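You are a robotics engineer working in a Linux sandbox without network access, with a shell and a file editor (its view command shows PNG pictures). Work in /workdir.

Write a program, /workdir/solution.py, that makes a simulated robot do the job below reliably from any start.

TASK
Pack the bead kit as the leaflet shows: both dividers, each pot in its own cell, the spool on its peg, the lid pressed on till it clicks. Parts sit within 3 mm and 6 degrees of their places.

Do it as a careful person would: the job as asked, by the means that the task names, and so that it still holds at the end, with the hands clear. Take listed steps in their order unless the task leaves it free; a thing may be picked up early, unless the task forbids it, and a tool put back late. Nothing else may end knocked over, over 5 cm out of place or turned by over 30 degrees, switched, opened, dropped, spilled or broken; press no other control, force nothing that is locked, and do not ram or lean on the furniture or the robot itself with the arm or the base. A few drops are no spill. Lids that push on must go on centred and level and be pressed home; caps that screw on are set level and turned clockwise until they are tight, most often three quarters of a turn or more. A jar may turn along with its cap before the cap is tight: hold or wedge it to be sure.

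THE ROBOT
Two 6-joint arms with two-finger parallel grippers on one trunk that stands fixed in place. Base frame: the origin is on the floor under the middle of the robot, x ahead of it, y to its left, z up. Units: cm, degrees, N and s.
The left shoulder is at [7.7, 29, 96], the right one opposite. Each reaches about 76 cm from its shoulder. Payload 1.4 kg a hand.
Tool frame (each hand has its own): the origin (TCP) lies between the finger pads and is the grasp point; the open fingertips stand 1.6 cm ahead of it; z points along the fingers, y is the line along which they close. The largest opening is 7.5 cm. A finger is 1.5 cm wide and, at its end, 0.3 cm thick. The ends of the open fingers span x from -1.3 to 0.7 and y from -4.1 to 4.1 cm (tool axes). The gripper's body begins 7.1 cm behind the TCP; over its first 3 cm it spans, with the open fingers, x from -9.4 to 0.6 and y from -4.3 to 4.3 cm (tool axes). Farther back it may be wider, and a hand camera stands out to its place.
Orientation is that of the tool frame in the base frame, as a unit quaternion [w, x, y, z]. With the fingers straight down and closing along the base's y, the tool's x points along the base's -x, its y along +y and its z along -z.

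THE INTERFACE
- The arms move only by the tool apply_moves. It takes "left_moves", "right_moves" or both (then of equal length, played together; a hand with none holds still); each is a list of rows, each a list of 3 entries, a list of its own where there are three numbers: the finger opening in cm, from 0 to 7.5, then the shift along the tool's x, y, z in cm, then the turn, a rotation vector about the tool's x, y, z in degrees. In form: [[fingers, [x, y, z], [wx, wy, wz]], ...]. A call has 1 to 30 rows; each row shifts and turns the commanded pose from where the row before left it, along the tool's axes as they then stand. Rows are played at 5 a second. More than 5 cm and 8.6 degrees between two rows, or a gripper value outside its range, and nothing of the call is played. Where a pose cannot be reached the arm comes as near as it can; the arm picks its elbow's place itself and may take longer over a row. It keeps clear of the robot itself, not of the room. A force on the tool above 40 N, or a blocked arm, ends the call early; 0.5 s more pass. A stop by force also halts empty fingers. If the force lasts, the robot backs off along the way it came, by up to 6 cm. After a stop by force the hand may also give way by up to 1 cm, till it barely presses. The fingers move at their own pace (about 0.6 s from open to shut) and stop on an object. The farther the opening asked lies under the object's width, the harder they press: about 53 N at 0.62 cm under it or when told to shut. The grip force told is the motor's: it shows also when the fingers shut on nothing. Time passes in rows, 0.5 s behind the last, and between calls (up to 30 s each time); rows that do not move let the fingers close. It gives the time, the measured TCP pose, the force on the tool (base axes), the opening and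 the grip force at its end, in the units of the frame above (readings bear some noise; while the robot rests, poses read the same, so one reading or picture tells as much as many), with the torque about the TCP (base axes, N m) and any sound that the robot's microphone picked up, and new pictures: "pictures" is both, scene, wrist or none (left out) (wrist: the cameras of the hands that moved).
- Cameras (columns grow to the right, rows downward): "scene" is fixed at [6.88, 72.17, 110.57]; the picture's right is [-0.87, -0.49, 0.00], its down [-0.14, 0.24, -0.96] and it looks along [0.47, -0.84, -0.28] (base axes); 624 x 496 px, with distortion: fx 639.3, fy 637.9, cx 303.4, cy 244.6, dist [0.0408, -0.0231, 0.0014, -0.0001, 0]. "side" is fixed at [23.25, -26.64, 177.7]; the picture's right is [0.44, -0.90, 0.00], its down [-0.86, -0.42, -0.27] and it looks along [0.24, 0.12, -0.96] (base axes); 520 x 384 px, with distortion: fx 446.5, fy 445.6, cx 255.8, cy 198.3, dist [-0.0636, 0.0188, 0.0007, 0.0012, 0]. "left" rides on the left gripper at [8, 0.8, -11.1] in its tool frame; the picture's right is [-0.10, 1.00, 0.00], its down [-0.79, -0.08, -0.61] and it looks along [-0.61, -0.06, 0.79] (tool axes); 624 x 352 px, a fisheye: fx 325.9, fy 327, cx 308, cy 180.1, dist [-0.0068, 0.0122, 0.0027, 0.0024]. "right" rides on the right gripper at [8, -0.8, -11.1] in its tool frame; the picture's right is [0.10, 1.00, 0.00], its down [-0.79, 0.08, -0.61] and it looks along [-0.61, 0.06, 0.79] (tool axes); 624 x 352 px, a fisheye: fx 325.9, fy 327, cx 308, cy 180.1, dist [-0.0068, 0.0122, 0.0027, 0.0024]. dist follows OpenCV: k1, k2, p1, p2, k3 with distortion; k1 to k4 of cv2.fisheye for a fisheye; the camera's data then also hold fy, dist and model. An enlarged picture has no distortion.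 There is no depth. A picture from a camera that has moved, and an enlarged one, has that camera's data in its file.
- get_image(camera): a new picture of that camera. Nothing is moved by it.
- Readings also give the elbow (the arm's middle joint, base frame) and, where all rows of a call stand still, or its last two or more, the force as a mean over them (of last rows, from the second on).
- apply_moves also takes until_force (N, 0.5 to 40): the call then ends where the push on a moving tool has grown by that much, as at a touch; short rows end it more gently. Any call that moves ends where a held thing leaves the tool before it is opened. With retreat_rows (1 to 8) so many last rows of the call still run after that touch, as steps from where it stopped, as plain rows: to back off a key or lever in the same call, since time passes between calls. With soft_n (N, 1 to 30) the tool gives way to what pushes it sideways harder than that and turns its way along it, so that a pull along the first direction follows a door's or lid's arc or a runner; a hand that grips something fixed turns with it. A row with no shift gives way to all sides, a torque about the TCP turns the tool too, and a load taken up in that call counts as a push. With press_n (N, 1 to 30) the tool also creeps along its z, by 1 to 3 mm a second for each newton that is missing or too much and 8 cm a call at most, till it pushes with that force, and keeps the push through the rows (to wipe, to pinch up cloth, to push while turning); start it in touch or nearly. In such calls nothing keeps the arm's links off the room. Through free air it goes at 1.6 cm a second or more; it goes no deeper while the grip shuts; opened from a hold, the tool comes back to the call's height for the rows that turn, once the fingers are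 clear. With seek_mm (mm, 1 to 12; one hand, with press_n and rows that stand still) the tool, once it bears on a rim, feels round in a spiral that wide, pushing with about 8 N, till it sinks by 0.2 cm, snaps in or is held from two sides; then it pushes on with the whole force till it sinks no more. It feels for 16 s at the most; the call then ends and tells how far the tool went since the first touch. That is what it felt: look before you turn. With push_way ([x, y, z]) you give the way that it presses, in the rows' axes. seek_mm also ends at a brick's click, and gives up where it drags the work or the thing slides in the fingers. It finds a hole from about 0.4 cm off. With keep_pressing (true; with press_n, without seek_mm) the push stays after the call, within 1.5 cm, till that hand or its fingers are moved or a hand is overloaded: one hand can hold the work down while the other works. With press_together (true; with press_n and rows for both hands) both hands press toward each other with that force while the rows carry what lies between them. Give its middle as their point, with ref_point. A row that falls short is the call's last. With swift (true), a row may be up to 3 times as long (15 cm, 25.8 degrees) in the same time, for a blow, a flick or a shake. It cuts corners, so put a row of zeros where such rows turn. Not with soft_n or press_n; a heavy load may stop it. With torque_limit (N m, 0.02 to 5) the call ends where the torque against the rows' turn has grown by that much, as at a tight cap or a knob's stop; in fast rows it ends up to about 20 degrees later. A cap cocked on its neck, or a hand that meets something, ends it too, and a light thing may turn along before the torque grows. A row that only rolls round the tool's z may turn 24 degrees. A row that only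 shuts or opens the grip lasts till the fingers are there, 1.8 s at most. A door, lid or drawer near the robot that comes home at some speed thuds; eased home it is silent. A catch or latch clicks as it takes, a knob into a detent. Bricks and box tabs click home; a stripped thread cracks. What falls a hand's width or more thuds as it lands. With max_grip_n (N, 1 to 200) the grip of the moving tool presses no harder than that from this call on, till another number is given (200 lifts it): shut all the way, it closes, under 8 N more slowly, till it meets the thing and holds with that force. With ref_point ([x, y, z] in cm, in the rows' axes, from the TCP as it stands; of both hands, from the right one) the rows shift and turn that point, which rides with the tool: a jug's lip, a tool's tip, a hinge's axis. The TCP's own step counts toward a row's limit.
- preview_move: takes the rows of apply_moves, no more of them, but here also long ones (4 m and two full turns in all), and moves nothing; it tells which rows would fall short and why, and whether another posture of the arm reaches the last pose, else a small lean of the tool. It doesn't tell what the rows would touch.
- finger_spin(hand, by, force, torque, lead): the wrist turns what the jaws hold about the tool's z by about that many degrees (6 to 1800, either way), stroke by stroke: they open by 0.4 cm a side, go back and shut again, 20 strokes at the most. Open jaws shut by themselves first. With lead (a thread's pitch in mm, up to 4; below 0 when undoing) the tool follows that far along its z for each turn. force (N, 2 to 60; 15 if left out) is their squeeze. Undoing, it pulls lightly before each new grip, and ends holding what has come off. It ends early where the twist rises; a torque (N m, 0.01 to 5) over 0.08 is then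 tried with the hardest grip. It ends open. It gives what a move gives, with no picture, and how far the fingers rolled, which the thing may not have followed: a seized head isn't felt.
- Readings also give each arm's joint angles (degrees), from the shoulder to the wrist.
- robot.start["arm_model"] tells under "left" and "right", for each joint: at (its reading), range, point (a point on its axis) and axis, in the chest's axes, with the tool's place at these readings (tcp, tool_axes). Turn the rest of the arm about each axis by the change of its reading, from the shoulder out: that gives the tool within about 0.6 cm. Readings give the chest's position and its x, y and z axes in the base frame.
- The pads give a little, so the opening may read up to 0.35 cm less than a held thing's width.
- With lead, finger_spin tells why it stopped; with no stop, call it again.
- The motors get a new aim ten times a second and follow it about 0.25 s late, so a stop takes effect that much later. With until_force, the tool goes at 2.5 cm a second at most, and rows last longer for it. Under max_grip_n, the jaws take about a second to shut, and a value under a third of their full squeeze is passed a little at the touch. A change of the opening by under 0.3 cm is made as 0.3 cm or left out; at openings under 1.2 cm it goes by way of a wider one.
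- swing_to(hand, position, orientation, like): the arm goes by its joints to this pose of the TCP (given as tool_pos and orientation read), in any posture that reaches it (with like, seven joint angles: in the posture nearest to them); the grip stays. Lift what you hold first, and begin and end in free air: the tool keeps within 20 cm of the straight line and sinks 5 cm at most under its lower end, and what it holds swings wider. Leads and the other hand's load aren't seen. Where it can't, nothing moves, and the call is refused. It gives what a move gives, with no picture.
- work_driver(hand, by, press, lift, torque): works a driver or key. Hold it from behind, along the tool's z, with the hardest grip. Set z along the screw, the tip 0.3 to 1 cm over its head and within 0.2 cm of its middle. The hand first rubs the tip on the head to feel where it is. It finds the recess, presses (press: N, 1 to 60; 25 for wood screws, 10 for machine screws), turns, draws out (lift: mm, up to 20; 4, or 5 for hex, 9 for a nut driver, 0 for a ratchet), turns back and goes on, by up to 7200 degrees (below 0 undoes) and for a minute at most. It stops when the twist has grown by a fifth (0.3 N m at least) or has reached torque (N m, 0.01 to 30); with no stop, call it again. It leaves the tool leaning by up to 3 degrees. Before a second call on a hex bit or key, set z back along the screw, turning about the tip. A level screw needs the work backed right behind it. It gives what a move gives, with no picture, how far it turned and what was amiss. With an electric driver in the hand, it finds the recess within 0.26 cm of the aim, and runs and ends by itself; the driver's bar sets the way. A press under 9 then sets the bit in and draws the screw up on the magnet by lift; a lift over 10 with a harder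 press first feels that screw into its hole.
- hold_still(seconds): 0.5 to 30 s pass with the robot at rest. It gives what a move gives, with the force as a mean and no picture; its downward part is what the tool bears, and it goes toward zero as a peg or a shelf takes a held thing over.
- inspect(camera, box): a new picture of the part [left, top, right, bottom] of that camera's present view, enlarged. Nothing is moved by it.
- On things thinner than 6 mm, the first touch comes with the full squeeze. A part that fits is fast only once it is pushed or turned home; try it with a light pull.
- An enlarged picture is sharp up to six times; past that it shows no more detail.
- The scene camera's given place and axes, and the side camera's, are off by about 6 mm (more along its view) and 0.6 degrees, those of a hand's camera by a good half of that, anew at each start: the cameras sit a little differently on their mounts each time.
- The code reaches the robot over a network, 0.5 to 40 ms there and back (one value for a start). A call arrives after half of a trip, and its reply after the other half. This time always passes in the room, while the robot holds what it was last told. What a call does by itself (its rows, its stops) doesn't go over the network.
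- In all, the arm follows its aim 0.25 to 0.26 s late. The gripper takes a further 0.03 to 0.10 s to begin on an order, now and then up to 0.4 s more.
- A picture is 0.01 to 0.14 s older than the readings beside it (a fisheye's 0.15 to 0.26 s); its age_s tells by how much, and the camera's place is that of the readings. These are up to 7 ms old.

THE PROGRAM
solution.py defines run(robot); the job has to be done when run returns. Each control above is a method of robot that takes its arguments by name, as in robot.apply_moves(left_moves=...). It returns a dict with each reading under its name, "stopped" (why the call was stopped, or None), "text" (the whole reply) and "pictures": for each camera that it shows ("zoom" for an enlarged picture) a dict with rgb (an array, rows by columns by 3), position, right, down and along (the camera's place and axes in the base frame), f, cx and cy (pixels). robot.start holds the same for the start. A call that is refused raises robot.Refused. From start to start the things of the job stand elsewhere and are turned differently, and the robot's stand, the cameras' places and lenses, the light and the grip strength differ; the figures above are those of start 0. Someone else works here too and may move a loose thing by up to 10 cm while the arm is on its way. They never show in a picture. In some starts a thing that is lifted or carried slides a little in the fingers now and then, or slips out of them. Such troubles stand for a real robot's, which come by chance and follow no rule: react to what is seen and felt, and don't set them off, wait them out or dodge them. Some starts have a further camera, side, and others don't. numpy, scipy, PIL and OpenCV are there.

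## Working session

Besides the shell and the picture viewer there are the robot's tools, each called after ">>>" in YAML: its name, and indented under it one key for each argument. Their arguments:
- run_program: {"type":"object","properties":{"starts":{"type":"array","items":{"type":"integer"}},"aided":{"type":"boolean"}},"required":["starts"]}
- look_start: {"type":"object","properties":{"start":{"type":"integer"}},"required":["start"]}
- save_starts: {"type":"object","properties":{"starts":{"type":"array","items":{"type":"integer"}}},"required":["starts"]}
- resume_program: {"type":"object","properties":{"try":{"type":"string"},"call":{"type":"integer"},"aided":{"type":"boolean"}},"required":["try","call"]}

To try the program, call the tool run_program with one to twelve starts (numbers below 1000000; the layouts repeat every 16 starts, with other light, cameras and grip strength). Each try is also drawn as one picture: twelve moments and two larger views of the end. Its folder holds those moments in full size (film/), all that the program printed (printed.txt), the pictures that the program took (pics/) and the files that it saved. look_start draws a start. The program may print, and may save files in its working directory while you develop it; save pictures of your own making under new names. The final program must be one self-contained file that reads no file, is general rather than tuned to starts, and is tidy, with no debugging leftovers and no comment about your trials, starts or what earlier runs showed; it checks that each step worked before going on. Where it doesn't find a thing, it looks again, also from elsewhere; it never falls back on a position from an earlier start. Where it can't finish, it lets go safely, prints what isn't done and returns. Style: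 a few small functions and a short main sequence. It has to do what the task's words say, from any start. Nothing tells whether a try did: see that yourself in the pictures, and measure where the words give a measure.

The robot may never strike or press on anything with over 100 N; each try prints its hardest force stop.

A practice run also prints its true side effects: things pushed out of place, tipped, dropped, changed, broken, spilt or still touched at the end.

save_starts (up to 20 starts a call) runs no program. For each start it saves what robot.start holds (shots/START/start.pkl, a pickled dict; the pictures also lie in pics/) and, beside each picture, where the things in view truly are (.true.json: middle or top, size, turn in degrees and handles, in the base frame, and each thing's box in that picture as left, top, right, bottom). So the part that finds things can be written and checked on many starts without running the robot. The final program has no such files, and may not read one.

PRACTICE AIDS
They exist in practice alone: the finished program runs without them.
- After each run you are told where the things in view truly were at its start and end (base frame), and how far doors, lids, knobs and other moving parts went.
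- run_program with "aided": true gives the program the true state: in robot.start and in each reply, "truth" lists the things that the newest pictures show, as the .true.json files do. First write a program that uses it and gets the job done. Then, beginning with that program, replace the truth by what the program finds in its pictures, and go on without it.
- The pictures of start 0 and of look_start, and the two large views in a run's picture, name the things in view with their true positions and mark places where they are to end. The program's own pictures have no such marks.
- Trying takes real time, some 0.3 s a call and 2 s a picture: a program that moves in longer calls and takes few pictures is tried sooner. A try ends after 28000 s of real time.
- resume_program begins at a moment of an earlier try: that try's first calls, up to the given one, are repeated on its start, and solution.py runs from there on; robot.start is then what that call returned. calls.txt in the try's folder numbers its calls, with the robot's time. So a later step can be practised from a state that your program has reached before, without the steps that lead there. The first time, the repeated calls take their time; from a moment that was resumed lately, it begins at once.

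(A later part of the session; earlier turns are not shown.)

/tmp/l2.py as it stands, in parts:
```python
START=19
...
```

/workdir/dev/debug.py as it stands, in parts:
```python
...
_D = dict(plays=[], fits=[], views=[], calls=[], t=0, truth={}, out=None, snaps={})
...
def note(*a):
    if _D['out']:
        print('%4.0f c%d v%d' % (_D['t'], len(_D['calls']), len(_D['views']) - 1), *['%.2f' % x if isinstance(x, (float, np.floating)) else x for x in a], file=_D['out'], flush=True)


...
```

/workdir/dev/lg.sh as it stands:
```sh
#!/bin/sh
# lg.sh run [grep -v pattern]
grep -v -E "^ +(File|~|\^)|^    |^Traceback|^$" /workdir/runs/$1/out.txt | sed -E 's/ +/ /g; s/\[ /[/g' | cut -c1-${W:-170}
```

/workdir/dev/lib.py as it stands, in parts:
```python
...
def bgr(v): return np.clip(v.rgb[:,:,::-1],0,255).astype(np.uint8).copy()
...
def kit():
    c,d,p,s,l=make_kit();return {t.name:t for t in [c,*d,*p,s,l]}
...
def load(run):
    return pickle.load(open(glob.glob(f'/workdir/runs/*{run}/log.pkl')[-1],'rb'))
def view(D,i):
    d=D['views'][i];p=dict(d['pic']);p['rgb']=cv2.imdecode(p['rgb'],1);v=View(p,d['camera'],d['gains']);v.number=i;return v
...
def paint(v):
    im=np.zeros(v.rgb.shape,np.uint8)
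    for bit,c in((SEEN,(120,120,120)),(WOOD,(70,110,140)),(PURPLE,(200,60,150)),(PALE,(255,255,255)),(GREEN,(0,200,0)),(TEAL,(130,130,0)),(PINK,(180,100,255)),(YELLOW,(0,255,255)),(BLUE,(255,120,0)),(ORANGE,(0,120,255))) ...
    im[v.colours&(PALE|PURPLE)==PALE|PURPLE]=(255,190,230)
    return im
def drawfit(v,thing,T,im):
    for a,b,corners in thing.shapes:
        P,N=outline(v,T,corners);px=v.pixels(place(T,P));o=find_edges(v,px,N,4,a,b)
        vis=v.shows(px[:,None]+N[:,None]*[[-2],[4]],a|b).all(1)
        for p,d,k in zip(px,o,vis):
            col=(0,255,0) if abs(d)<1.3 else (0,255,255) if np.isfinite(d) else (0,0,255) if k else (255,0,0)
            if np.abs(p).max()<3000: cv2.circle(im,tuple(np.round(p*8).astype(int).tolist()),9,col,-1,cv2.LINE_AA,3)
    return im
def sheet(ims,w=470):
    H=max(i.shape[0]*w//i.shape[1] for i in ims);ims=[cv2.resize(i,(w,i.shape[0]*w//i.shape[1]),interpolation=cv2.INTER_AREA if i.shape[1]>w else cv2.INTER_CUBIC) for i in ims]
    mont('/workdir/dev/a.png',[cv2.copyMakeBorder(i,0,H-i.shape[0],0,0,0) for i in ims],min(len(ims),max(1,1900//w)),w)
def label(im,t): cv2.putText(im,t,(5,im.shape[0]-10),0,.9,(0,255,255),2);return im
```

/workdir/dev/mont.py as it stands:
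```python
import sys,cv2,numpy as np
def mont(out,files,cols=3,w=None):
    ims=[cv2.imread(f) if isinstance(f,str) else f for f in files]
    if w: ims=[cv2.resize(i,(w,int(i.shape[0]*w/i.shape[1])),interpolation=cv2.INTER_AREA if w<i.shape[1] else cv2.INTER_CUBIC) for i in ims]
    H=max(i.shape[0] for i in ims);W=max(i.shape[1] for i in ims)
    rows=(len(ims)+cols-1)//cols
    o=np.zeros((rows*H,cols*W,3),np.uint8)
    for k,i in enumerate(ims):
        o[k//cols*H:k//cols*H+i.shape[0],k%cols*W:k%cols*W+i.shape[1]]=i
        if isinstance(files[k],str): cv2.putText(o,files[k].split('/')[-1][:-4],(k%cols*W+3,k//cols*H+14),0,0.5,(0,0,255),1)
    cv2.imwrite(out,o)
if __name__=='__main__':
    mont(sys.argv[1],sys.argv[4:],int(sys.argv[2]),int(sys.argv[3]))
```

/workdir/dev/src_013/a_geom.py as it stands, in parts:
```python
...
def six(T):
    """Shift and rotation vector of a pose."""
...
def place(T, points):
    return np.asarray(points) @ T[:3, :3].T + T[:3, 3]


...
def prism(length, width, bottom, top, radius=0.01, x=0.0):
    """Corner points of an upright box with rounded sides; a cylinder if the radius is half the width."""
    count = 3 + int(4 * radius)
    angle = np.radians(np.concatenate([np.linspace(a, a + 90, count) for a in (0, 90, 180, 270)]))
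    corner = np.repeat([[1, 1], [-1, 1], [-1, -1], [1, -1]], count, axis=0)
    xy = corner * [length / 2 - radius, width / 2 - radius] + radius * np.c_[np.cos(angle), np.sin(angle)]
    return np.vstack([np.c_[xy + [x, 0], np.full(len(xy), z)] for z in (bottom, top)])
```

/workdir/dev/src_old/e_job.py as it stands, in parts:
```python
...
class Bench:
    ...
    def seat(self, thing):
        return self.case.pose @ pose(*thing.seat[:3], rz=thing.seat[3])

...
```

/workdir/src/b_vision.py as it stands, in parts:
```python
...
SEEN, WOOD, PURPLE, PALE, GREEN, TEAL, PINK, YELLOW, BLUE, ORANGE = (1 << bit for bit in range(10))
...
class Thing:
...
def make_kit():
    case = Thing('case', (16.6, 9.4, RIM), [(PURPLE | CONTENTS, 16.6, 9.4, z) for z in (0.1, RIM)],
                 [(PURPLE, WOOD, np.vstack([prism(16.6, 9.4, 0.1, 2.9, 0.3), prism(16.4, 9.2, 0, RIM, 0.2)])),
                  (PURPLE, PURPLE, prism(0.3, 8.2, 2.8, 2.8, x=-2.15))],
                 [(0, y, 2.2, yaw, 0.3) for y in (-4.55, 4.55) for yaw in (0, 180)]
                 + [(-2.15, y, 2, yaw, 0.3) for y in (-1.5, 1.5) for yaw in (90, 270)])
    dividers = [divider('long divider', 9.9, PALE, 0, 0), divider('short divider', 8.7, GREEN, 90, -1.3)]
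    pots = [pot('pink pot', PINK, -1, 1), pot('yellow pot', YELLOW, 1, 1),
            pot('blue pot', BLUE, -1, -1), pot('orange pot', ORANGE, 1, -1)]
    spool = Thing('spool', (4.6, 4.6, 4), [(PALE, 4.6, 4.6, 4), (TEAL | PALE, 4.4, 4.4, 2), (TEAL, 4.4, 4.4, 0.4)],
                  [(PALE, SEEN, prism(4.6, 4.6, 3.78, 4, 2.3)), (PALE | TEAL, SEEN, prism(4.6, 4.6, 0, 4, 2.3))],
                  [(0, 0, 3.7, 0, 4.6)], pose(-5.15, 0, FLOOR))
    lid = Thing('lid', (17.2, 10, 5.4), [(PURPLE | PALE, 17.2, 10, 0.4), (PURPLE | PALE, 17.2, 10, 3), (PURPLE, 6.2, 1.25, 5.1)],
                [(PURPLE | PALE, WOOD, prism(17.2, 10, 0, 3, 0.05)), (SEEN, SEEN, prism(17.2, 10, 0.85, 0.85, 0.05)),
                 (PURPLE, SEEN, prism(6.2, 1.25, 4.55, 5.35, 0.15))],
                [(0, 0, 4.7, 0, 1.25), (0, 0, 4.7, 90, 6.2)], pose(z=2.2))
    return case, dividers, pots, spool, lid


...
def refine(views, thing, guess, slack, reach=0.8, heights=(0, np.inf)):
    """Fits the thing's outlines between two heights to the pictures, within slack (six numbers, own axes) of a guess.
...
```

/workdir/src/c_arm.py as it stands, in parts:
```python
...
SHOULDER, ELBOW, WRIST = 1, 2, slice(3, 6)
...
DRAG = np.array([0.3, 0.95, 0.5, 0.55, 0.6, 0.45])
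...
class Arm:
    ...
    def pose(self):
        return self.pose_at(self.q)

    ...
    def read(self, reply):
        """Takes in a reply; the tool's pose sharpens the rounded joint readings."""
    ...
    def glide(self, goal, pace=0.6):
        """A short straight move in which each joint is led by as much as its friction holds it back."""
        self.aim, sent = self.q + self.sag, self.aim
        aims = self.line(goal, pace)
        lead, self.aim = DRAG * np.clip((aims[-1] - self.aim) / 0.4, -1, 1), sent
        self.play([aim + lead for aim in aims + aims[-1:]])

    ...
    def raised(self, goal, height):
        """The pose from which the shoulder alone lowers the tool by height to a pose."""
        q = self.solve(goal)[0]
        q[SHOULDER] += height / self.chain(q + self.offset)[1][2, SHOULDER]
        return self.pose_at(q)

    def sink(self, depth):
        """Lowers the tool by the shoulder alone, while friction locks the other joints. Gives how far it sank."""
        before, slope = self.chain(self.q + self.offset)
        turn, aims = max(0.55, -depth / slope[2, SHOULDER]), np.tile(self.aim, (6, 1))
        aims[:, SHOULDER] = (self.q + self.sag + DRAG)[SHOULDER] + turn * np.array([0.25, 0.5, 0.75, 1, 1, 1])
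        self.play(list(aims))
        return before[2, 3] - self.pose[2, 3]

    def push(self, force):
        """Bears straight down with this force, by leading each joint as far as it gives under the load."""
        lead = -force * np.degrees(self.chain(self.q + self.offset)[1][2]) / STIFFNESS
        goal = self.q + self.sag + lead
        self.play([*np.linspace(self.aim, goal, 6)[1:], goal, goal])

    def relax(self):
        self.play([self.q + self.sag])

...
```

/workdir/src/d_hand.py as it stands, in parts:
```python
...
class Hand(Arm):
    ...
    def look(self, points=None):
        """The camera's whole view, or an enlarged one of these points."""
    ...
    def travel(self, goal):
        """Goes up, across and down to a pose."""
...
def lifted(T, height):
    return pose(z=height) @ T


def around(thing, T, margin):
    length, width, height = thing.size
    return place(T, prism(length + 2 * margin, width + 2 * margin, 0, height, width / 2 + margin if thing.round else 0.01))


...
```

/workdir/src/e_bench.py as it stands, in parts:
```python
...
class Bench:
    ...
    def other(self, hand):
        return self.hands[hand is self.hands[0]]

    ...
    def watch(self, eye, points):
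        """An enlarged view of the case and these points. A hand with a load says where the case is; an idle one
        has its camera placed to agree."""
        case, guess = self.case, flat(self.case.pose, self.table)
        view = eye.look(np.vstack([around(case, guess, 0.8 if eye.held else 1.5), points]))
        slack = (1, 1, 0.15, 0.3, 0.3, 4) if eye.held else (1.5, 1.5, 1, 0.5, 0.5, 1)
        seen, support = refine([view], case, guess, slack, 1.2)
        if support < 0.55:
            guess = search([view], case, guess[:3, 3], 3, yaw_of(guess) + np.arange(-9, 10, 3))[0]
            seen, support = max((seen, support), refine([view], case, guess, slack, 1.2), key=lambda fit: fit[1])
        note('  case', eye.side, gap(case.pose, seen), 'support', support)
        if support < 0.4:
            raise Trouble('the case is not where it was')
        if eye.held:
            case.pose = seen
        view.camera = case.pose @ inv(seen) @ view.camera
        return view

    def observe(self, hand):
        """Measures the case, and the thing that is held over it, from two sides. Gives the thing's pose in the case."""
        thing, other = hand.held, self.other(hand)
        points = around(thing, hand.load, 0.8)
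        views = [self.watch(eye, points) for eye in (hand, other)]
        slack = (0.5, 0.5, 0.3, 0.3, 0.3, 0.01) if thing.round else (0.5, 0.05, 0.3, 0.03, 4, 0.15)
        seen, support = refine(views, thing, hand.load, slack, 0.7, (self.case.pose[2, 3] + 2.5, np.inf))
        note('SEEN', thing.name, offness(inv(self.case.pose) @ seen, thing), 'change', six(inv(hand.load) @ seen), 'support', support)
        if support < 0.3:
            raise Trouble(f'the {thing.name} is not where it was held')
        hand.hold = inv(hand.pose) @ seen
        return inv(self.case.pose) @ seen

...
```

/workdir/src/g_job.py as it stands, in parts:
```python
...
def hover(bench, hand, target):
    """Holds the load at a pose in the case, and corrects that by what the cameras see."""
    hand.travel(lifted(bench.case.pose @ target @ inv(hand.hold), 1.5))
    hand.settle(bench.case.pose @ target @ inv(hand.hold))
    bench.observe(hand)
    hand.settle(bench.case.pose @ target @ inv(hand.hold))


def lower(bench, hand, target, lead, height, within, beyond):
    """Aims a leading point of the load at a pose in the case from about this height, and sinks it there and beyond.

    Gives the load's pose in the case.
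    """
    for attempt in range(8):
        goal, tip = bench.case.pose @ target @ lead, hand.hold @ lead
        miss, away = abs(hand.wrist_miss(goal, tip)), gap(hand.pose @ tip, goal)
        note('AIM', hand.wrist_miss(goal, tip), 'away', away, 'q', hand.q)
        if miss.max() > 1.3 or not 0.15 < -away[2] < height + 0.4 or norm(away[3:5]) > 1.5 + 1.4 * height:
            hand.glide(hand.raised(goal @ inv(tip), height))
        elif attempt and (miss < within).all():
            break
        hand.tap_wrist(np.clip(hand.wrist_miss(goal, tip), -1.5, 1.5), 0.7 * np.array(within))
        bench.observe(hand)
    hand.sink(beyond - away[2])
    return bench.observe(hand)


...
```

```bash
cd /workdir && python3 - <<'E'
def sub(f,*pairs):
    s=open(f).read()
    for a,b in pairs:
        assert s.count(a)==1,(f,a,s.count(a))
        s=s.replace(a,b)
    open(f,'w').write(s)
open('dev/ed.py','w').write('''def sub(f,*pairs):
    f='/workdir/src/'+f;s=open(f).read()
    for a,b in pairs:
        assert s.count(a)==1,(f,a,s.count(a))
        s=s.replace(a,b)
    open(f,'w').write(s)
''')
sub('src/b_vision.py',("pose(z=2.2))","pose(z=2.3))"))
sub('src/c_arm.py',("""        turn, aims = max(0.55, -depth / slope[2, SHOULDER]), np.tile(self.aim, (6, 1))
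        aims[:, SHOULDER] = (self.q + self.sag + DRAG)[SHOULDER] + turn * np.array([0.25, 0.5, 0.75, 1, 1, 1])
""","""        turn, aims = max(0.55, abs(depth / slope[2, SHOULDER])), np.tile(self.aim, (6, 1))
        leads = DRAG[SHOULDER] + turn * np.array([0.25, 0.5, 0.75, 1, 1, 1])
        aims[:, SHOULDER] = (self.q + self.sag)[SHOULDER] + np.sign(depth) * leads
"""))
sub('src/e_bench.py',
("""        seen, support = refine([view], case, guess, slack, 1.2)
""","""        heights = (0, self.table + (2 if self.lid in (hand.held for hand in self.hands) else 9))
        seen, support = refine([view], case, guess, slack, 1.2, heights)
"""),
("refine([view], case, guess, slack, 1.2), key","refine([view], case, guess, slack, 1.2, heights), key"),
("""        views = [self.watch(eye, points) for eye in (hand, other)]
        slack = (0.5, 0.5, 0.3, 0.3, 0.3, 0.01) if thing.round else (0.5, 0.05, 0.3, 0.03, 4, 0.15)
""","""        views = [self.watch(eye, points) for eye in ([other] if thing is self.lid else [hand, other])]
        slack = (0.5, 0.5, 0.3, 0.3, 0.3, 0.01) if thing.round else (0.5, 0.05, 0.3, 0.03, 4, 0.15)
        if thing is self.lid:
            slack = (0.5, 0.5, 0.2, 0.3, 0.5, 1)
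"""))
sub('src/g_job.py',
("""        if miss.max() > 1.3 or not 0.15 < -away[2] < height + 0.4 or norm(away[3:5]) > 1.5 + 1.4 * height:
            hand.glide(hand.raised(goal @ inv(tip), height))
""","""        if miss.max() > 1.3 or norm(away[3:5]) > 1.5 + 1.4 * max(height, -away[2]):
            hand.glide(hand.raised(goal @ inv(tip), height))
        elif not 0.15 < -away[2] < height + 0.4:
            hand.sink(-away[2] - height)
"""))
E
cat > dev/l3.py <<'E'

OFFS = {19: [(-.11,.12),(-.15,.01),(-.07,.02),(-.05,-.08),(.03,-.01)], 17: [(-.11,.1),(-.1,.07),(.11,0),(-.06,.02),(.05,0)], 21: [(-.19,.02),(-.02,-.07),(-.19,.02),(-.04,-.01),(.01,.1)]}[START]

def truly(bench, hand, seat, label):
    t = _D['truth']; c, l = t['case'], t['lid']
    true = inv(pose(*c['centre'][:2], c['centre'][2] - 1.5, rz=c['yaw'])) @ pose(*l['centre'][:2], l['centre'][2] - 2.7, rz=l['yaw'])
    note('TRUE', label, six(inv(seat) @ true)[[0, 1, 2, 5]], l.get('tilt'), 'believed', six(inv(bench.case.pose @ seat) @ hand.load), 'case', c['centre'][:2], c['yaw'])


def put_on(bench, hand, seat):
    lid = hand.held
    seat[2, 3] = 2.3
    lead = pose(8.4)
    hand.travel(lifted(bench.case.pose @ seat @ inv(hand.hold), 6))
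    hand.hold = inv(hand.pose) @ refine([hand.look(around(lid, hand.load, 0.8))], lid, hand.load, (0.5, 0.3, 0.2, 1, 1, 2), 0.6)[0]
    for dx, dy, turn in TRIALS:
        note('TRIAL', dx, dy, turn)
        gate = seat @ lead @ pose(0.1 + dx, dy, 0.7, ry=1.5, rz=turn) @ inv(lead)
        hover(bench, hand, inv(bench.case.pose) @ hand.raised(bench.case.pose @ gate @ inv(hand.hold), 2.4) @ hand.hold)
        lower(bench, hand, gate, lead, 0.9, (0.2, 0.15, 0.3), 0.8)
        truly(bench, hand, seat, 'sunk')
        for force in (4, 8):
            hand.push(force)
            bench.other(hand).look(around(lid, hand.load, 1))
            truly(bench, hand, seat, force)
        hand.relax()
        hand.sink(-1.5)
    for force in (10, 15, 20, 25, 30):
        pass
E
(echo "START=19; TRIALS=[(0,0,0),(0,.1,0),(0,-.1,0),(0,.2,0),(0,-.2,0),(0,0,1),(0,0,0)]"; cat dev/l3.py) > /tmp/l2.py; python3 dev/rs.py 015_start19 put_on /tmp/l2.py
```

```text
put_on  661
```

>>> resume_program:
  try: "015_start19"
  call: 661
  aided: true

```text
start 19: the program ran to its end; ended at 1226 s after 234 calls; force stops 0; side effects: kit lid is still touched; picture: runs/018_start19/film.png
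truly, at the start (base frame, cm): purple bead case middle [47.2, 1.9, 75.5], turned -122.0 degrees; long divider middle [41.7, 23.5, 75.8], turned -90.0 degrees; short divider middle [46.7, 23.5, 75.8], turned -90.0 degrees; pink bead pot middle [45.1, -18.5, 76.1], turned 68.0 degrees; yellow bead pot middle [42.0, -25.3, 76.1], turned 5.0 degrees; blue bead pot middle [53.7, -23.6, 76.1], turned 95.0 degrees; orange bead pot middle [44.3, -39.0, 76.1], turned -68.0 degrees; elastic cord spool middle [35.7, -34.4, 76.0], turned -3.0 degrees; clear case lid middle [63.0, 11.2, 76.7], turned 96.0 degrees
truly, at the end (base frame, cm): purple bead case middle [42.1, 2.3, 75.5], turned -131.0 degrees; long divider middle [40.1, 0.0, 75.6], turned 49.0 degrees; short divider middle [40.1, 0.0, 75.6], turned -40.0 degrees; pink bead pot middle [43.4, 0.0, 76.5], turned 173.0 degrees; yellow bead pot middle [40.3, -3.3, 76.5], turned 57.0 degrees; blue bead pot middle [40.2, 3.4, 76.5], turned 97.0 degrees; orange bead pot middle [37.0, -0.3, 76.5], turned -52.0 degrees; elastic cord spool middle [45.4, 6.2, 76.4], turned 63.0 degrees; clear case lid middle [42.5, 2.8, 80.8], turned 49.0 degrees; leaflet middle [82.1, 0.0, 87.3], turned -90.0 degrees; gift box middle [45.2, 55.5, 76.0], turned -90.0 degrees
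```

```bash
cd /workdir; W=170 dev/lg.sh 018_start19 | grep -v "case left" | head -150
```

```text
 0 c0 v-1 SNAP put_on 
 968 c3 v0 TRIAL 0 0 0
 972 c6 v1 SEEN lid [0.80 -0.50 3.31 0.15 -1.69 -0.20] change [-0.25 -0.39 -0.04 0.52 -0.30 -0.13] support 0.45
 976 c7 v1 AIM [-0.34 0.06 0.03] away [-0.53 -0.50 -2.67 -1.73 2.09 -0.04] q [45.21 49.67 60.71 50.81 90.26 -4.59]
 980 c11 v2 SEEN lid [0.70 -0.02 1.73 0.16 -0.11 0.04] change [-0.04 0.02 -0.14 0.40 0.05 0.01] support 0.50
 980 c11 v2 AIM [0.47 0.11 0.02] away [-0.42 -0.43 -1.05 -1.28 0.98 -0.04] q [45.21 51.60 60.23 50.41 90.26 -4.59]
 986 c17 v3 SEEN lid [0.43 -0.00 1.79 0.18 0.39 0.07] change [0.04 0.01 0.05 0.02 -0.10 0.04] support 0.51
 986 c17 v3 AIM [-0.09 0.09 0.05] away [-0.22 -0.24 -1.03 -0.93 0.63 -0.07] q [45.21 51.60 60.23 51.00 90.33 -4.59]
 988 c19 v4 SEEN lid [0.07 -0.25 0.33 -0.16 2.23 -0.36] change [0.12 -0.07 0.20 0.05 -0.05 -0.33] support 0.51
 988 c19 v4 TRUE sunk [0.22 0.06 0.40 -0.00] 2 believed [0.07 -0.25 0.33 -0.16 2.23 -0.36] case [42.2, 2.3] -131.00
 990 c21 v5 TRUE 4 [0.28 -0.02 0.40 -0.00] 2 believed [0.12 -0.27 0.31 -0.19 2.15 -0.31] case [42.2, 2.3] -131.00
 992 c23 v6 TRUE 8 [0.28 -0.02 0.40 -0.00] 2 believed [0.12 -0.18 0.18 0.05 2.18 -0.30] case [42.2, 2.3] -131.00
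 994 c25 v6 TRIAL 0 0.10 0
 999 c28 v7 SEEN lid [1.17 0.26 3.01 0.20 -2.58 -0.25] change [0.02 0.35 -0.55 0.59 -0.85 -0.23] support 0.45
1002 c29 v7 AIM [0.06 -0.02 0.01] away [-0.68 -0.58 -2.58 -2.02 2.10 -0.01] q [45.37 50.68 58.19 52.98 91.13 -5.08]
1008 c35 v8 SEEN lid [0.44 -0.15 1.80 0.10 -0.07 0.47] change [0.03 -0.22 -0.05 0.05 -0.70 0.47] support 0.53
1008 c35 v8 AIM [-0.09 -0.42 0.53] away [-0.36 -0.12 -1.12 -1.22 1.00 -0.47] q [45.37 52.69 57.31 53.90 91.13 -5.08]
1012 c39 v9 SEEN lid [0.40 0.07 1.97 0.50 -0.16 0.23] change [-0.34 0.05 -0.03 -0.01 0.43 0.36] support 0.52
1012 c39 v9 AIM [-0.33 0.06 0.21] away [-0.19 -0.22 -1.29 -1.55 0.77 -0.22] q [45.37 52.69 56.83 53.90 90.78 -4.40]
1014 c42 v10 SEEN lid [1.05 -0.06 2.13 0.59 -1.03 -0.16] change [0.46 -0.12 0.16 0.12 -0.52 -0.39] support 0.46
1014 c42 v10 AIM [0.83 -0.22 -0.16] away [-0.78 -0.55 -1.59 -2.25 1.31 0.17] q [45.37 52.69 56.83 53.54 90.78 -4.40]
1023 c50 v11 SEEN lid [0.30 0.26 1.41 1.07 0.39 0.26] change [-0.19 0.16 -0.15 0.10 0.06 0.39] support 0.47
1023 c50 v11 AIM [-0.12 0.49 0.18] away [0.01 -0.27 -0.65 -1.55 -0.02 -0.25] q [45.37 53.49 56.69 54.27 90.52 -4.40]
1026 c54 v12 SEEN lid [0.41 0.10 1.65 0.64 0.17 0.26] change [-0.16 0.06 0.03 0.08 0.22 0.07] support 0.53
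1026 c54 v12 AIM [-0.06 0.14 0.23] away [-0.18 -0.25 -0.92 -1.41 0.44 -0.25] q [45.37 53.49 56.20 54.27 90.99 -4.40]
1028 c56 v13 SEEN lid [-0.04 -0.04 0.19 0.69 1.84 -0.38] change [0.14 -0.20 -0.09 -0.11 -0.05 -0.63] support 0.54
1028 c56 v13 TRUE sunk [0.08 0.07 0.40 -0.00] 2 believed [-0.04 -0.04 0.19 0.69 1.84 -0.38] case [42.2, 2.4] -131.00
1030 c58 v14 TRUE 4 [0.08 0.07 0.40 -0.00] 2 believed [-0.06 -0.03 0.15 0.69 1.86 -0.36] case [42.2, 2.4] -131.00
1032 c60 v15 TRUE 8 [0.08 0.07 0.30 -0.00] 2 believed [-0.07 -0.02 -0.01 0.74 1.96 -0.36] case [42.2, 2.4] -131.00
1035 c62 v15 TRIAL 0 -0.10 0
1040 c65 v16 SEEN lid [1.26 -0.12 3.24 -0.16 -2.24 -0.17] change [0.00 0.12 -0.34 0.17 -0.67 -0.12] support 0.48
1043 c66 v16 AIM [-0.00 0.13 0.09] away [-0.64 -0.65 -2.70 -1.94 2.17 -0.11] q [45.67 52.72 53.11 57.19 91.81 -4.83]
1048 c71 v17 SEEN lid [0.22 -0.23 1.35 -0.17 0.48 0.35] change [0.20 -0.10 -0.08 0.05 -0.68 0.27] support 0.48
1048 c71 v17 AIM [-0.16 -0.19 0.38] away [-0.14 -0.04 -0.58 -0.63 0.82 -0.35] q [45.67 54.58 53.81 57.19 92.00 -4.83]
1050 c74 v18 SEEN lid [-0.18 0.01 1.15 0.21 0.89 0.54] change [-0.16 0.08 0.01 0.01 0.02 0.39] support 0.44
1050 c74 v18 AIM [-0.82 0.34 0.50] away [0.33 0.07 -0.31 -0.59 0.27 -0.54] q [45.67 54.58 54.32 57.11 91.71 -4.60]
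1053 c77 v19 SEEN lid [0.20 -0.04 1.04 -0.08 0.20 -0.07] change [-0.09 0.08 -0.08 0.09 0.18 0.06] support 0.44
1053 c77 v19 AIM [-0.05 0.15 -0.09] away [-0.03 -0.10 -0.31 -0.89 0.95 0.07] q [45.67 54.58 54.32 56.21 92.10 -3.98]
1055 c79 v20 SEEN lid [-0.08 -0.09 0.12 -0.12 1.45 -0.52] change [0.15 -0.09 0.09 -0.12 0.24 -0.45] support 0.55
1055 c79 v20 TRUE sunk [0.08 0.07 0.30 -1.00] 2 believed [-0.08 -0.09 0.12 -0.12 1.45 -0.52] case [42.2, 2.4] -131.00
1057 c81 v21 TRUE 4 [0.08 0.07 0.30 -1.00] 2 believed [-0.03 -0.04 0.09 0.03 1.43 -0.46] case [42.2, 2.4] -131.00
1059 c83 v22 TRUE 8 [0.08 0.07 0.20 -0.00] 1 believed [-0.09 0.02 -0.11 0.16 1.42 -0.51] case [42.2, 2.4] -131.00
1061 c85 v22 TRIAL 0 0.20 0
1066 c88 v23 SEEN lid [1.10 0.22 3.65 -0.22 -2.11 0.21] change [-0.04 -0.02 0.03 0.13 -0.31 0.06] support 0.48
1069 c89 v23 AIM [-0.09 -0.15 0.01] away [-0.62 -0.47 -2.42 -1.86 1.92 0.00] q [45.97 53.49 52.21 58.11 92.02 -4.11]
1076 c95 v24 SEEN lid [0.56 0.03 2.11 0.01 -0.12 0.01] change [0.06 -0.10 0.16 -0.06 -0.39 0.01] support 0.51
1076 c95 v24 AIM [-0.07 -0.31 0.04] away [-0.43 -0.21 -1.43 -1.19 1.10 -0.01] q [45.97 55.11 51.53 58.63 91.95 -4.11]
1078 c98 v25 SEEN lid [0.41 0.26 1.41 0.59 0.34 0.29] change [0.07 0.10 -0.13 0.25 -0.23 0.25] support 0.46
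1078 c98 v25 AIM [0.12 0.27 0.25] away [-0.13 -0.29 -0.66 -1.25 0.36 -0.28] q [45.97 55.82 51.53 58.63 91.68 -4.11]
1082 c102 v26 SEEN lid [0.32 0.25 1.41 0.41 0.42 0.22] change [-0.07 0.08 -0.00 0.10 0.06 0.28] support 0.44
1082 c102 v26 AIM [-0.04 0.20 0.19] away [-0.09 -0.21 -0.65 -1.07 0.44 -0.21] q [45.97 55.82 51.53 58.63 92.00 -3.80]
1083 c104 v27 SEEN lid [0.38 0.13 1.44 0.12 0.35 0.16] change [0.06 0.00 0.02 0.00 -0.10 -0.02] support 0.46
1083 c104 v27 AIM [0.06 -0.07 0.16] away [-0.22 -0.17 -0.69 -0.92 0.70 -0.16] q [45.97 55.82 51.53 58.63 92.29 -3.80]
1085 c106 v28 SEEN lid [0.01 0.09 0.34 0.07 1.91 -0.11] change [-0.19 -0.05 0.03 -0.14 0.49 -0.27] support 0.52
1085 c106 v28 TRUE sunk [0.09 0.21 0.40 -0.00] 2 believed [0.01 0.09 0.34 0.07 1.91 -0.11] case [42.2, 2.4] -131.00
1087 c108 v29 TRUE 4 [0.09 0.21 0.40 -0.00] 2 believed [-0.08 0.06 0.36 -0.01 2.12 -0.11] case [42.2, 2.4] -131.00
1089 c110 v30 TRUE 8 [-0.07 0.08 0.20 -0.00] 1 believed [-0.23 0.12 0.06 0.12 2.38 -0.09] case [42.2, 2.5] -131.00
1092 c112 v30 TRIAL 0 -0.20 0
1097 c115 v31 SEEN lid [1.01 -0.36 3.04 0.04 -2.16 -0.42] change [0.12 -0.09 -0.23 0.38 -1.00 -0.43] support 0.43
1100 c116 v31 AIM [0.28 -0.14 -0.08] away [-0.81 -0.64 -2.65 -2.12 2.16 0.09] q [45.88 55.73 47.34 61.51 92.59 -4.40]
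1110 c125 v32 SEEN lid [0.32 -0.36 1.57 0.29 -0.13 0.19] change [-0.12 -0.14 0.01 0.09 -0.42 0.26] support 0.49
1110 c125 v32 AIM [-0.16 -0.28 0.22] away [-0.25 -0.07 -0.89 -1.38 0.90 -0.19] q [45.88 57.12 48.41 60.88 92.42 -4.40]
1113 c129 v33 SEEN lid [0.42 -0.07 1.27 0.78 -0.35 0.05] change [0.23 0.11 -0.13 0.13 -0.42 0.22] support 0.49
1113 c129 v33 AIM [0.16 0.39 -0.00] away [-0.12 -0.32 -0.62 -1.88 0.70 -0.04] q [45.88 57.12 48.80 60.73 92.12 -3.99]
1116 c132 v34 SEEN lid [0.12 -0.24 1.49 0.33 0.02 0.13] change [-0.23 0.02 0.21 0.04 0.24 0.14] support 0.54
1116 c132 v34 AIM [-0.51 -0.07 0.13] away [-0.03 0.00 -0.79 -1.31 0.77 -0.13] q [45.88 57.12 48.80 60.81 92.61 -3.99]
1118 c135 v35 SEEN lid [0.86 -0.27 1.68 0.31 -1.23 0.11] change [0.11 0.03 0.01 0.08 -0.13 -0.02] support 0.53
1118 c135 v35 AIM [0.69 0.02 0.10] away [-0.55 -0.51 -1.16 -2.21 1.64 -0.11] q [45.88 57.12 48.30 60.19 92.61 -3.99]
1123 c140 v36 SEEN lid [0.68 -0.21 1.86 0.32 -0.97 0.21] change [-0.09 0.04 -0.05 -0.01 0.07 0.10] support 0.52
1123 c140 v36 AIM [0.22 0.14 0.19] away [-0.38 -0.43 -1.30 -2.02 1.46 -0.21] q [45.88 57.12 47.79 60.90 92.61 -3.99]
1128 c145 v37 SEEN lid [1.07 -0.31 2.18 0.15 -1.42 -0.06] change [0.13 -0.04 0.11 -0.06 -0.10 -0.26] support 0.53
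1128 c145 v37 AIM [0.76 -0.08 -0.07] away [-0.74 -0.61 -1.69 -2.23 1.89 0.06] q [45.88 57.35 46.84 61.25 92.70 -3.99]
1130 c147 v38 SEEN lid [0.35 -0.19 1.08 0.41 0.10 0.04] change [0.12 0.05 -0.08 0.10 -0.29 0.11] support 0.44
1130 c147 v38 AIM [0.21 0.08 0.03] away [-0.16 -0.19 -0.37 -1.30 0.66 -0.04] q [45.88 58.10 47.91 61.25 92.70 -3.99]
1131 c149 v39 SEEN lid [0.11 -0.15 1.10 0.51 0.43 0.20] change [-0.09 0.02 0.01 0.08 0.06 0.16] support 0.43
1133 c151 v40 SEEN lid [-0.10 -0.14 0.28 0.40 1.69 -0.13] change [-0.03 -0.00 0.04 -0.18 0.41 -0.33] support 0.50
1133 c151 v40 TRUE sunk [0.00 0.00 0.40 -0.00] 2 believed [-0.10 -0.14 0.28 0.40 1.69 -0.13] case [42.2, 2.4] -131.00
1135 c153 v41 TRUE 4 [0.08 0.07 0.30 -0.00] 2 believed [-0.07 -0.09 0.18 0.51 1.71 -0.24] case [42.2, 2.4] -131.00
1137 c155 v42 TRUE 8 [0.08 0.07 0.20 -0.00] 1 believed [-0.14 -0.05 -0.05 0.60 1.82 -0.31] case [42.2, 2.4] -131.00
1140 c157 v42 TRIAL 0 0 1
1145 c160 v43 SEEN lid [1.49 -0.08 3.69 -0.69 -3.46 0.82] change [0.09 0.10 -0.23 -0.30 -1.22 -0.27] support 0.47
1148 c161 v43 AIM [-0.21 0.10 0.04] away [-0.67 -0.66 -3.19 -2.21 2.33 -0.05] q [45.96 58.51 40.83 66.83 92.69 -5.37]
1154 c167 v44 SEEN lid [-0.20 -0.42 1.01 -0.06 1.19 1.07] change [0.10 -0.35 0.13 -0.20 -0.73 0.02] support 0.37
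1154 c167 v44 AIM [-0.63 -0.71 0.11] away [0.01 0.40 -0.13 -0.19 0.26 -0.07] q [45.96 61.11 42.52 66.17 92.69 -5.37]
1160 c172 v45 SEEN lid [0.51 0.00 1.88 0.61 -0.55 1.71] change [-0.25 0.26 -0.15 0.25 0.23 0.59] support 0.52
1160 c172 v45 AIM [-0.13 0.60 0.66] away [-0.09 -0.46 -1.26 -1.93 0.93 -0.70] q [45.96 60.63 40.83 66.42 92.08 -5.37]
1164 c177 v46 SEEN lid [0.45 -0.26 1.47 0.30 -0.27 0.85] change [0.19 -0.13 0.10 0.10 -0.36 -0.27] support 0.52
1164 c177 v46 AIM [0.14 -0.25 -0.14] away [-0.34 -0.16 -0.81 -1.51 0.98 0.15] q [45.96 61.10 41.20 66.19 92.61 -4.82]
1167 c180 v47 SEEN lid [0.30 0.00 1.47 0.67 -0.14 1.24] change [-0.13 0.18 0.00 0.15 0.09 0.37] support 0.52
1167 c180 v47 AIM [-0.21 0.46 0.20] away [0.00 -0.27 -0.79 -1.66 0.62 -0.23] q [45.96 61.10 41.20 66.25 92.39 -4.82]
1173 c186 v48 SEEN lid [0.46 -0.25 1.28 -0.27 0.42 1.06] change [0.24 -0.05 0.28 -0.46 0.21 -0.14] support 0.47
1173 c186 v48 AIM [0.34 -0.15 0.07] away [-0.31 -0.20 -0.52 -0.61 0.94 -0.06] q [45.96 61.62 41.32 65.91 92.90 -4.82]
1180 c193 v49 SEEN lid [0.04 0.02 0.75 -0.01 1.52 1.02] change [-0.14 0.17 -0.47 0.04 0.61 -0.05] support 0.42
1180 c193 v49 AIM [-0.04 0.38 -0.00] away [0.17 -0.07 0.18 0.02 -0.01 -0.02] q [45.96 61.62 41.54 66.20 92.71 -4.82]
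1186 c199 v50 SEEN lid [0.78 -0.37 2.11 -0.63 -0.25 0.57] change [0.10 -0.18 0.29 -0.08 -0.16 -0.42] support 0.49
1186 c199 v50 AIM [0.38 -0.51 -0.39] away [-0.67 -0.29 -1.45 -0.86 1.65 0.43] q [45.96 60.49 41.10 66.13 93.10 -4.82]
1190 c203 v51 SEEN lid [0.01 -0.01 1.04 -0.14 1.34 1.76] change [-0.24 0.18 -0.30 -0.11 0.22 0.60] support 0.42
1192 c205 v52 SEEN lid [-0.11 -0.28 0.07 0.20 2.22 0.30] change [0.33 -0.32 0.10 0.24 -0.47 -1.46] support 0.53
1192 c205 v52 TRUE sunk [0.00 0.00 0.40 1.00] 2 believed [-0.11 -0.28 0.07 0.20 2.22 0.30] case [42.1, 2.3] -131.00
1194 c207 v53 TRUE 4 [0.00 0.00 0.40 1.00] 2 believed [0.08 -0.21 0.12 0.35 1.86 0.15] case [42.1, 2.3] -131.00
1196 c209 v54 TRUE 8 [0.00 -0.00 0.20 0.00] 1 believed [-0.00 -0.18 -0.11 0.41 2.06 0.03] case [42.1, 2.3] -130.00
1199 c211 v54 TRIAL 0 0 0
1204 c214 v55 SEEN lid [1.26 0.05 3.55 -0.27 -2.91 -0.14] change [-0.06 0.14 -0.05 0.09 -1.07 -0.27] support 0.45
1207 c215 v55 AIM [0.38 -0.21 -0.13] away [-0.79 -0.59 -2.33 -1.83 2.08 0.13] q [46.22 62.81 34.42 70.81 92.97 -4.98]
1210 c218 v56 SEEN lid [-0.04 -0.05 0.82 0.41 0.77 0.32] change [-0.31 -0.07 -0.23 0.20 -0.45 0.44] support 0.40
1210 c218 v56 AIM [-0.27 -0.06 0.32] away [0.10 0.10 -0.01 -0.82 0.20 -0.32] q [46.22 65.34 33.91 71.29 92.70 -4.98]
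1213 c221 v57 SEEN lid [0.47 0.13 1.43 0.35 -0.67 0.32] change [0.05 0.16 -0.02 0.04 0.01 0.45] support 0.45
1213 c221 v57 AIM [0.11 0.45 0.30] away [-0.13 -0.39 -0.83 -1.82 1.22 -0.32] q [46.22 63.68 35.51 69.92 92.70 -4.52]
1218 c226 v58 SEEN lid [0.39 -0.01 1.50 -0.26 -0.46 -0.14] change [0.15 0.02 0.20 -0.16 -0.21 -0.02] support 0.46
1218 c226 v58 AIM [-0.04 -0.00 -0.14] away [-0.22 -0.19 -0.87 -1.25 1.53 0.14] q [46.22 63.68 35.90 69.92 93.21 -4.11]
1219 c228 v59 SEEN lid [-0.08 -0.11 0.12 -0.16 1.37 -0.39] change [0.08 -0.14 0.03 -0.02 0.41 -0.26] support 0.54
1219 c228 v59 TRUE sunk [0.01 0.14 0.30 -1.00] 2 believed [-0.08 -0.11 0.12 -0.16 1.37 -0.39] case [42.1, 2.3] -130.00
1222 c230 v60 TRUE 4 [0.01 0.14 0.30 -1.00] 2 believed [-0.00 -0.08 0.04 -0.09 1.09 -0.39] case [42.1, 2.3] -130.00
1224 c232 v61 TRUE 8 [0.01 0.14 0.20 -0.00] 1 believed [-0.10 -0.04 -0.09 0.01 1.25 -0.37] case [42.1, 2.3] -131.00
1226 c234 v61 end
```

```bash
cd /workdir/dev && cat > z3.py <<'E'
from lib import *
D=load(sys.argv[1]);K=kit();ims=[]
OFFS=[(-.11,.12),(-.15,.01),(-.07,.02),(-.05,-.08),(.03,-.01)]
K['tops']=Thing('tops',(1,1,1),[],[(SEEN,SEEN,place(t.seat@pose(*o),prism(d,d,t.size[2],t.size[2],d/2))) for t,o,d in zip([K[n] for n in ('pink pot','yellow pot','blue pot','orange pot','spool')],OFFS,(3.62,3.62,3.62,3.62,4.55))],[])
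for i in map(int,sys.argv[2:]):
    v=view(D,i);im=bgr(v)
    for n in ('tops','lid'):
        f=[f for f in D['fits'] if f['view']==i and f['name']==n and len(f['views'])==1]
        if f:
            f=f[-1];v.camera=f['camera'];drawfit(v,K[n],f['T'],im)
    ims.append(label(im,'v%d'%i));ims.append(paint(v))
sheet(ims,620)
E
python3 z3.py 017_start19 8 16 30
```

```text
(no output)
```

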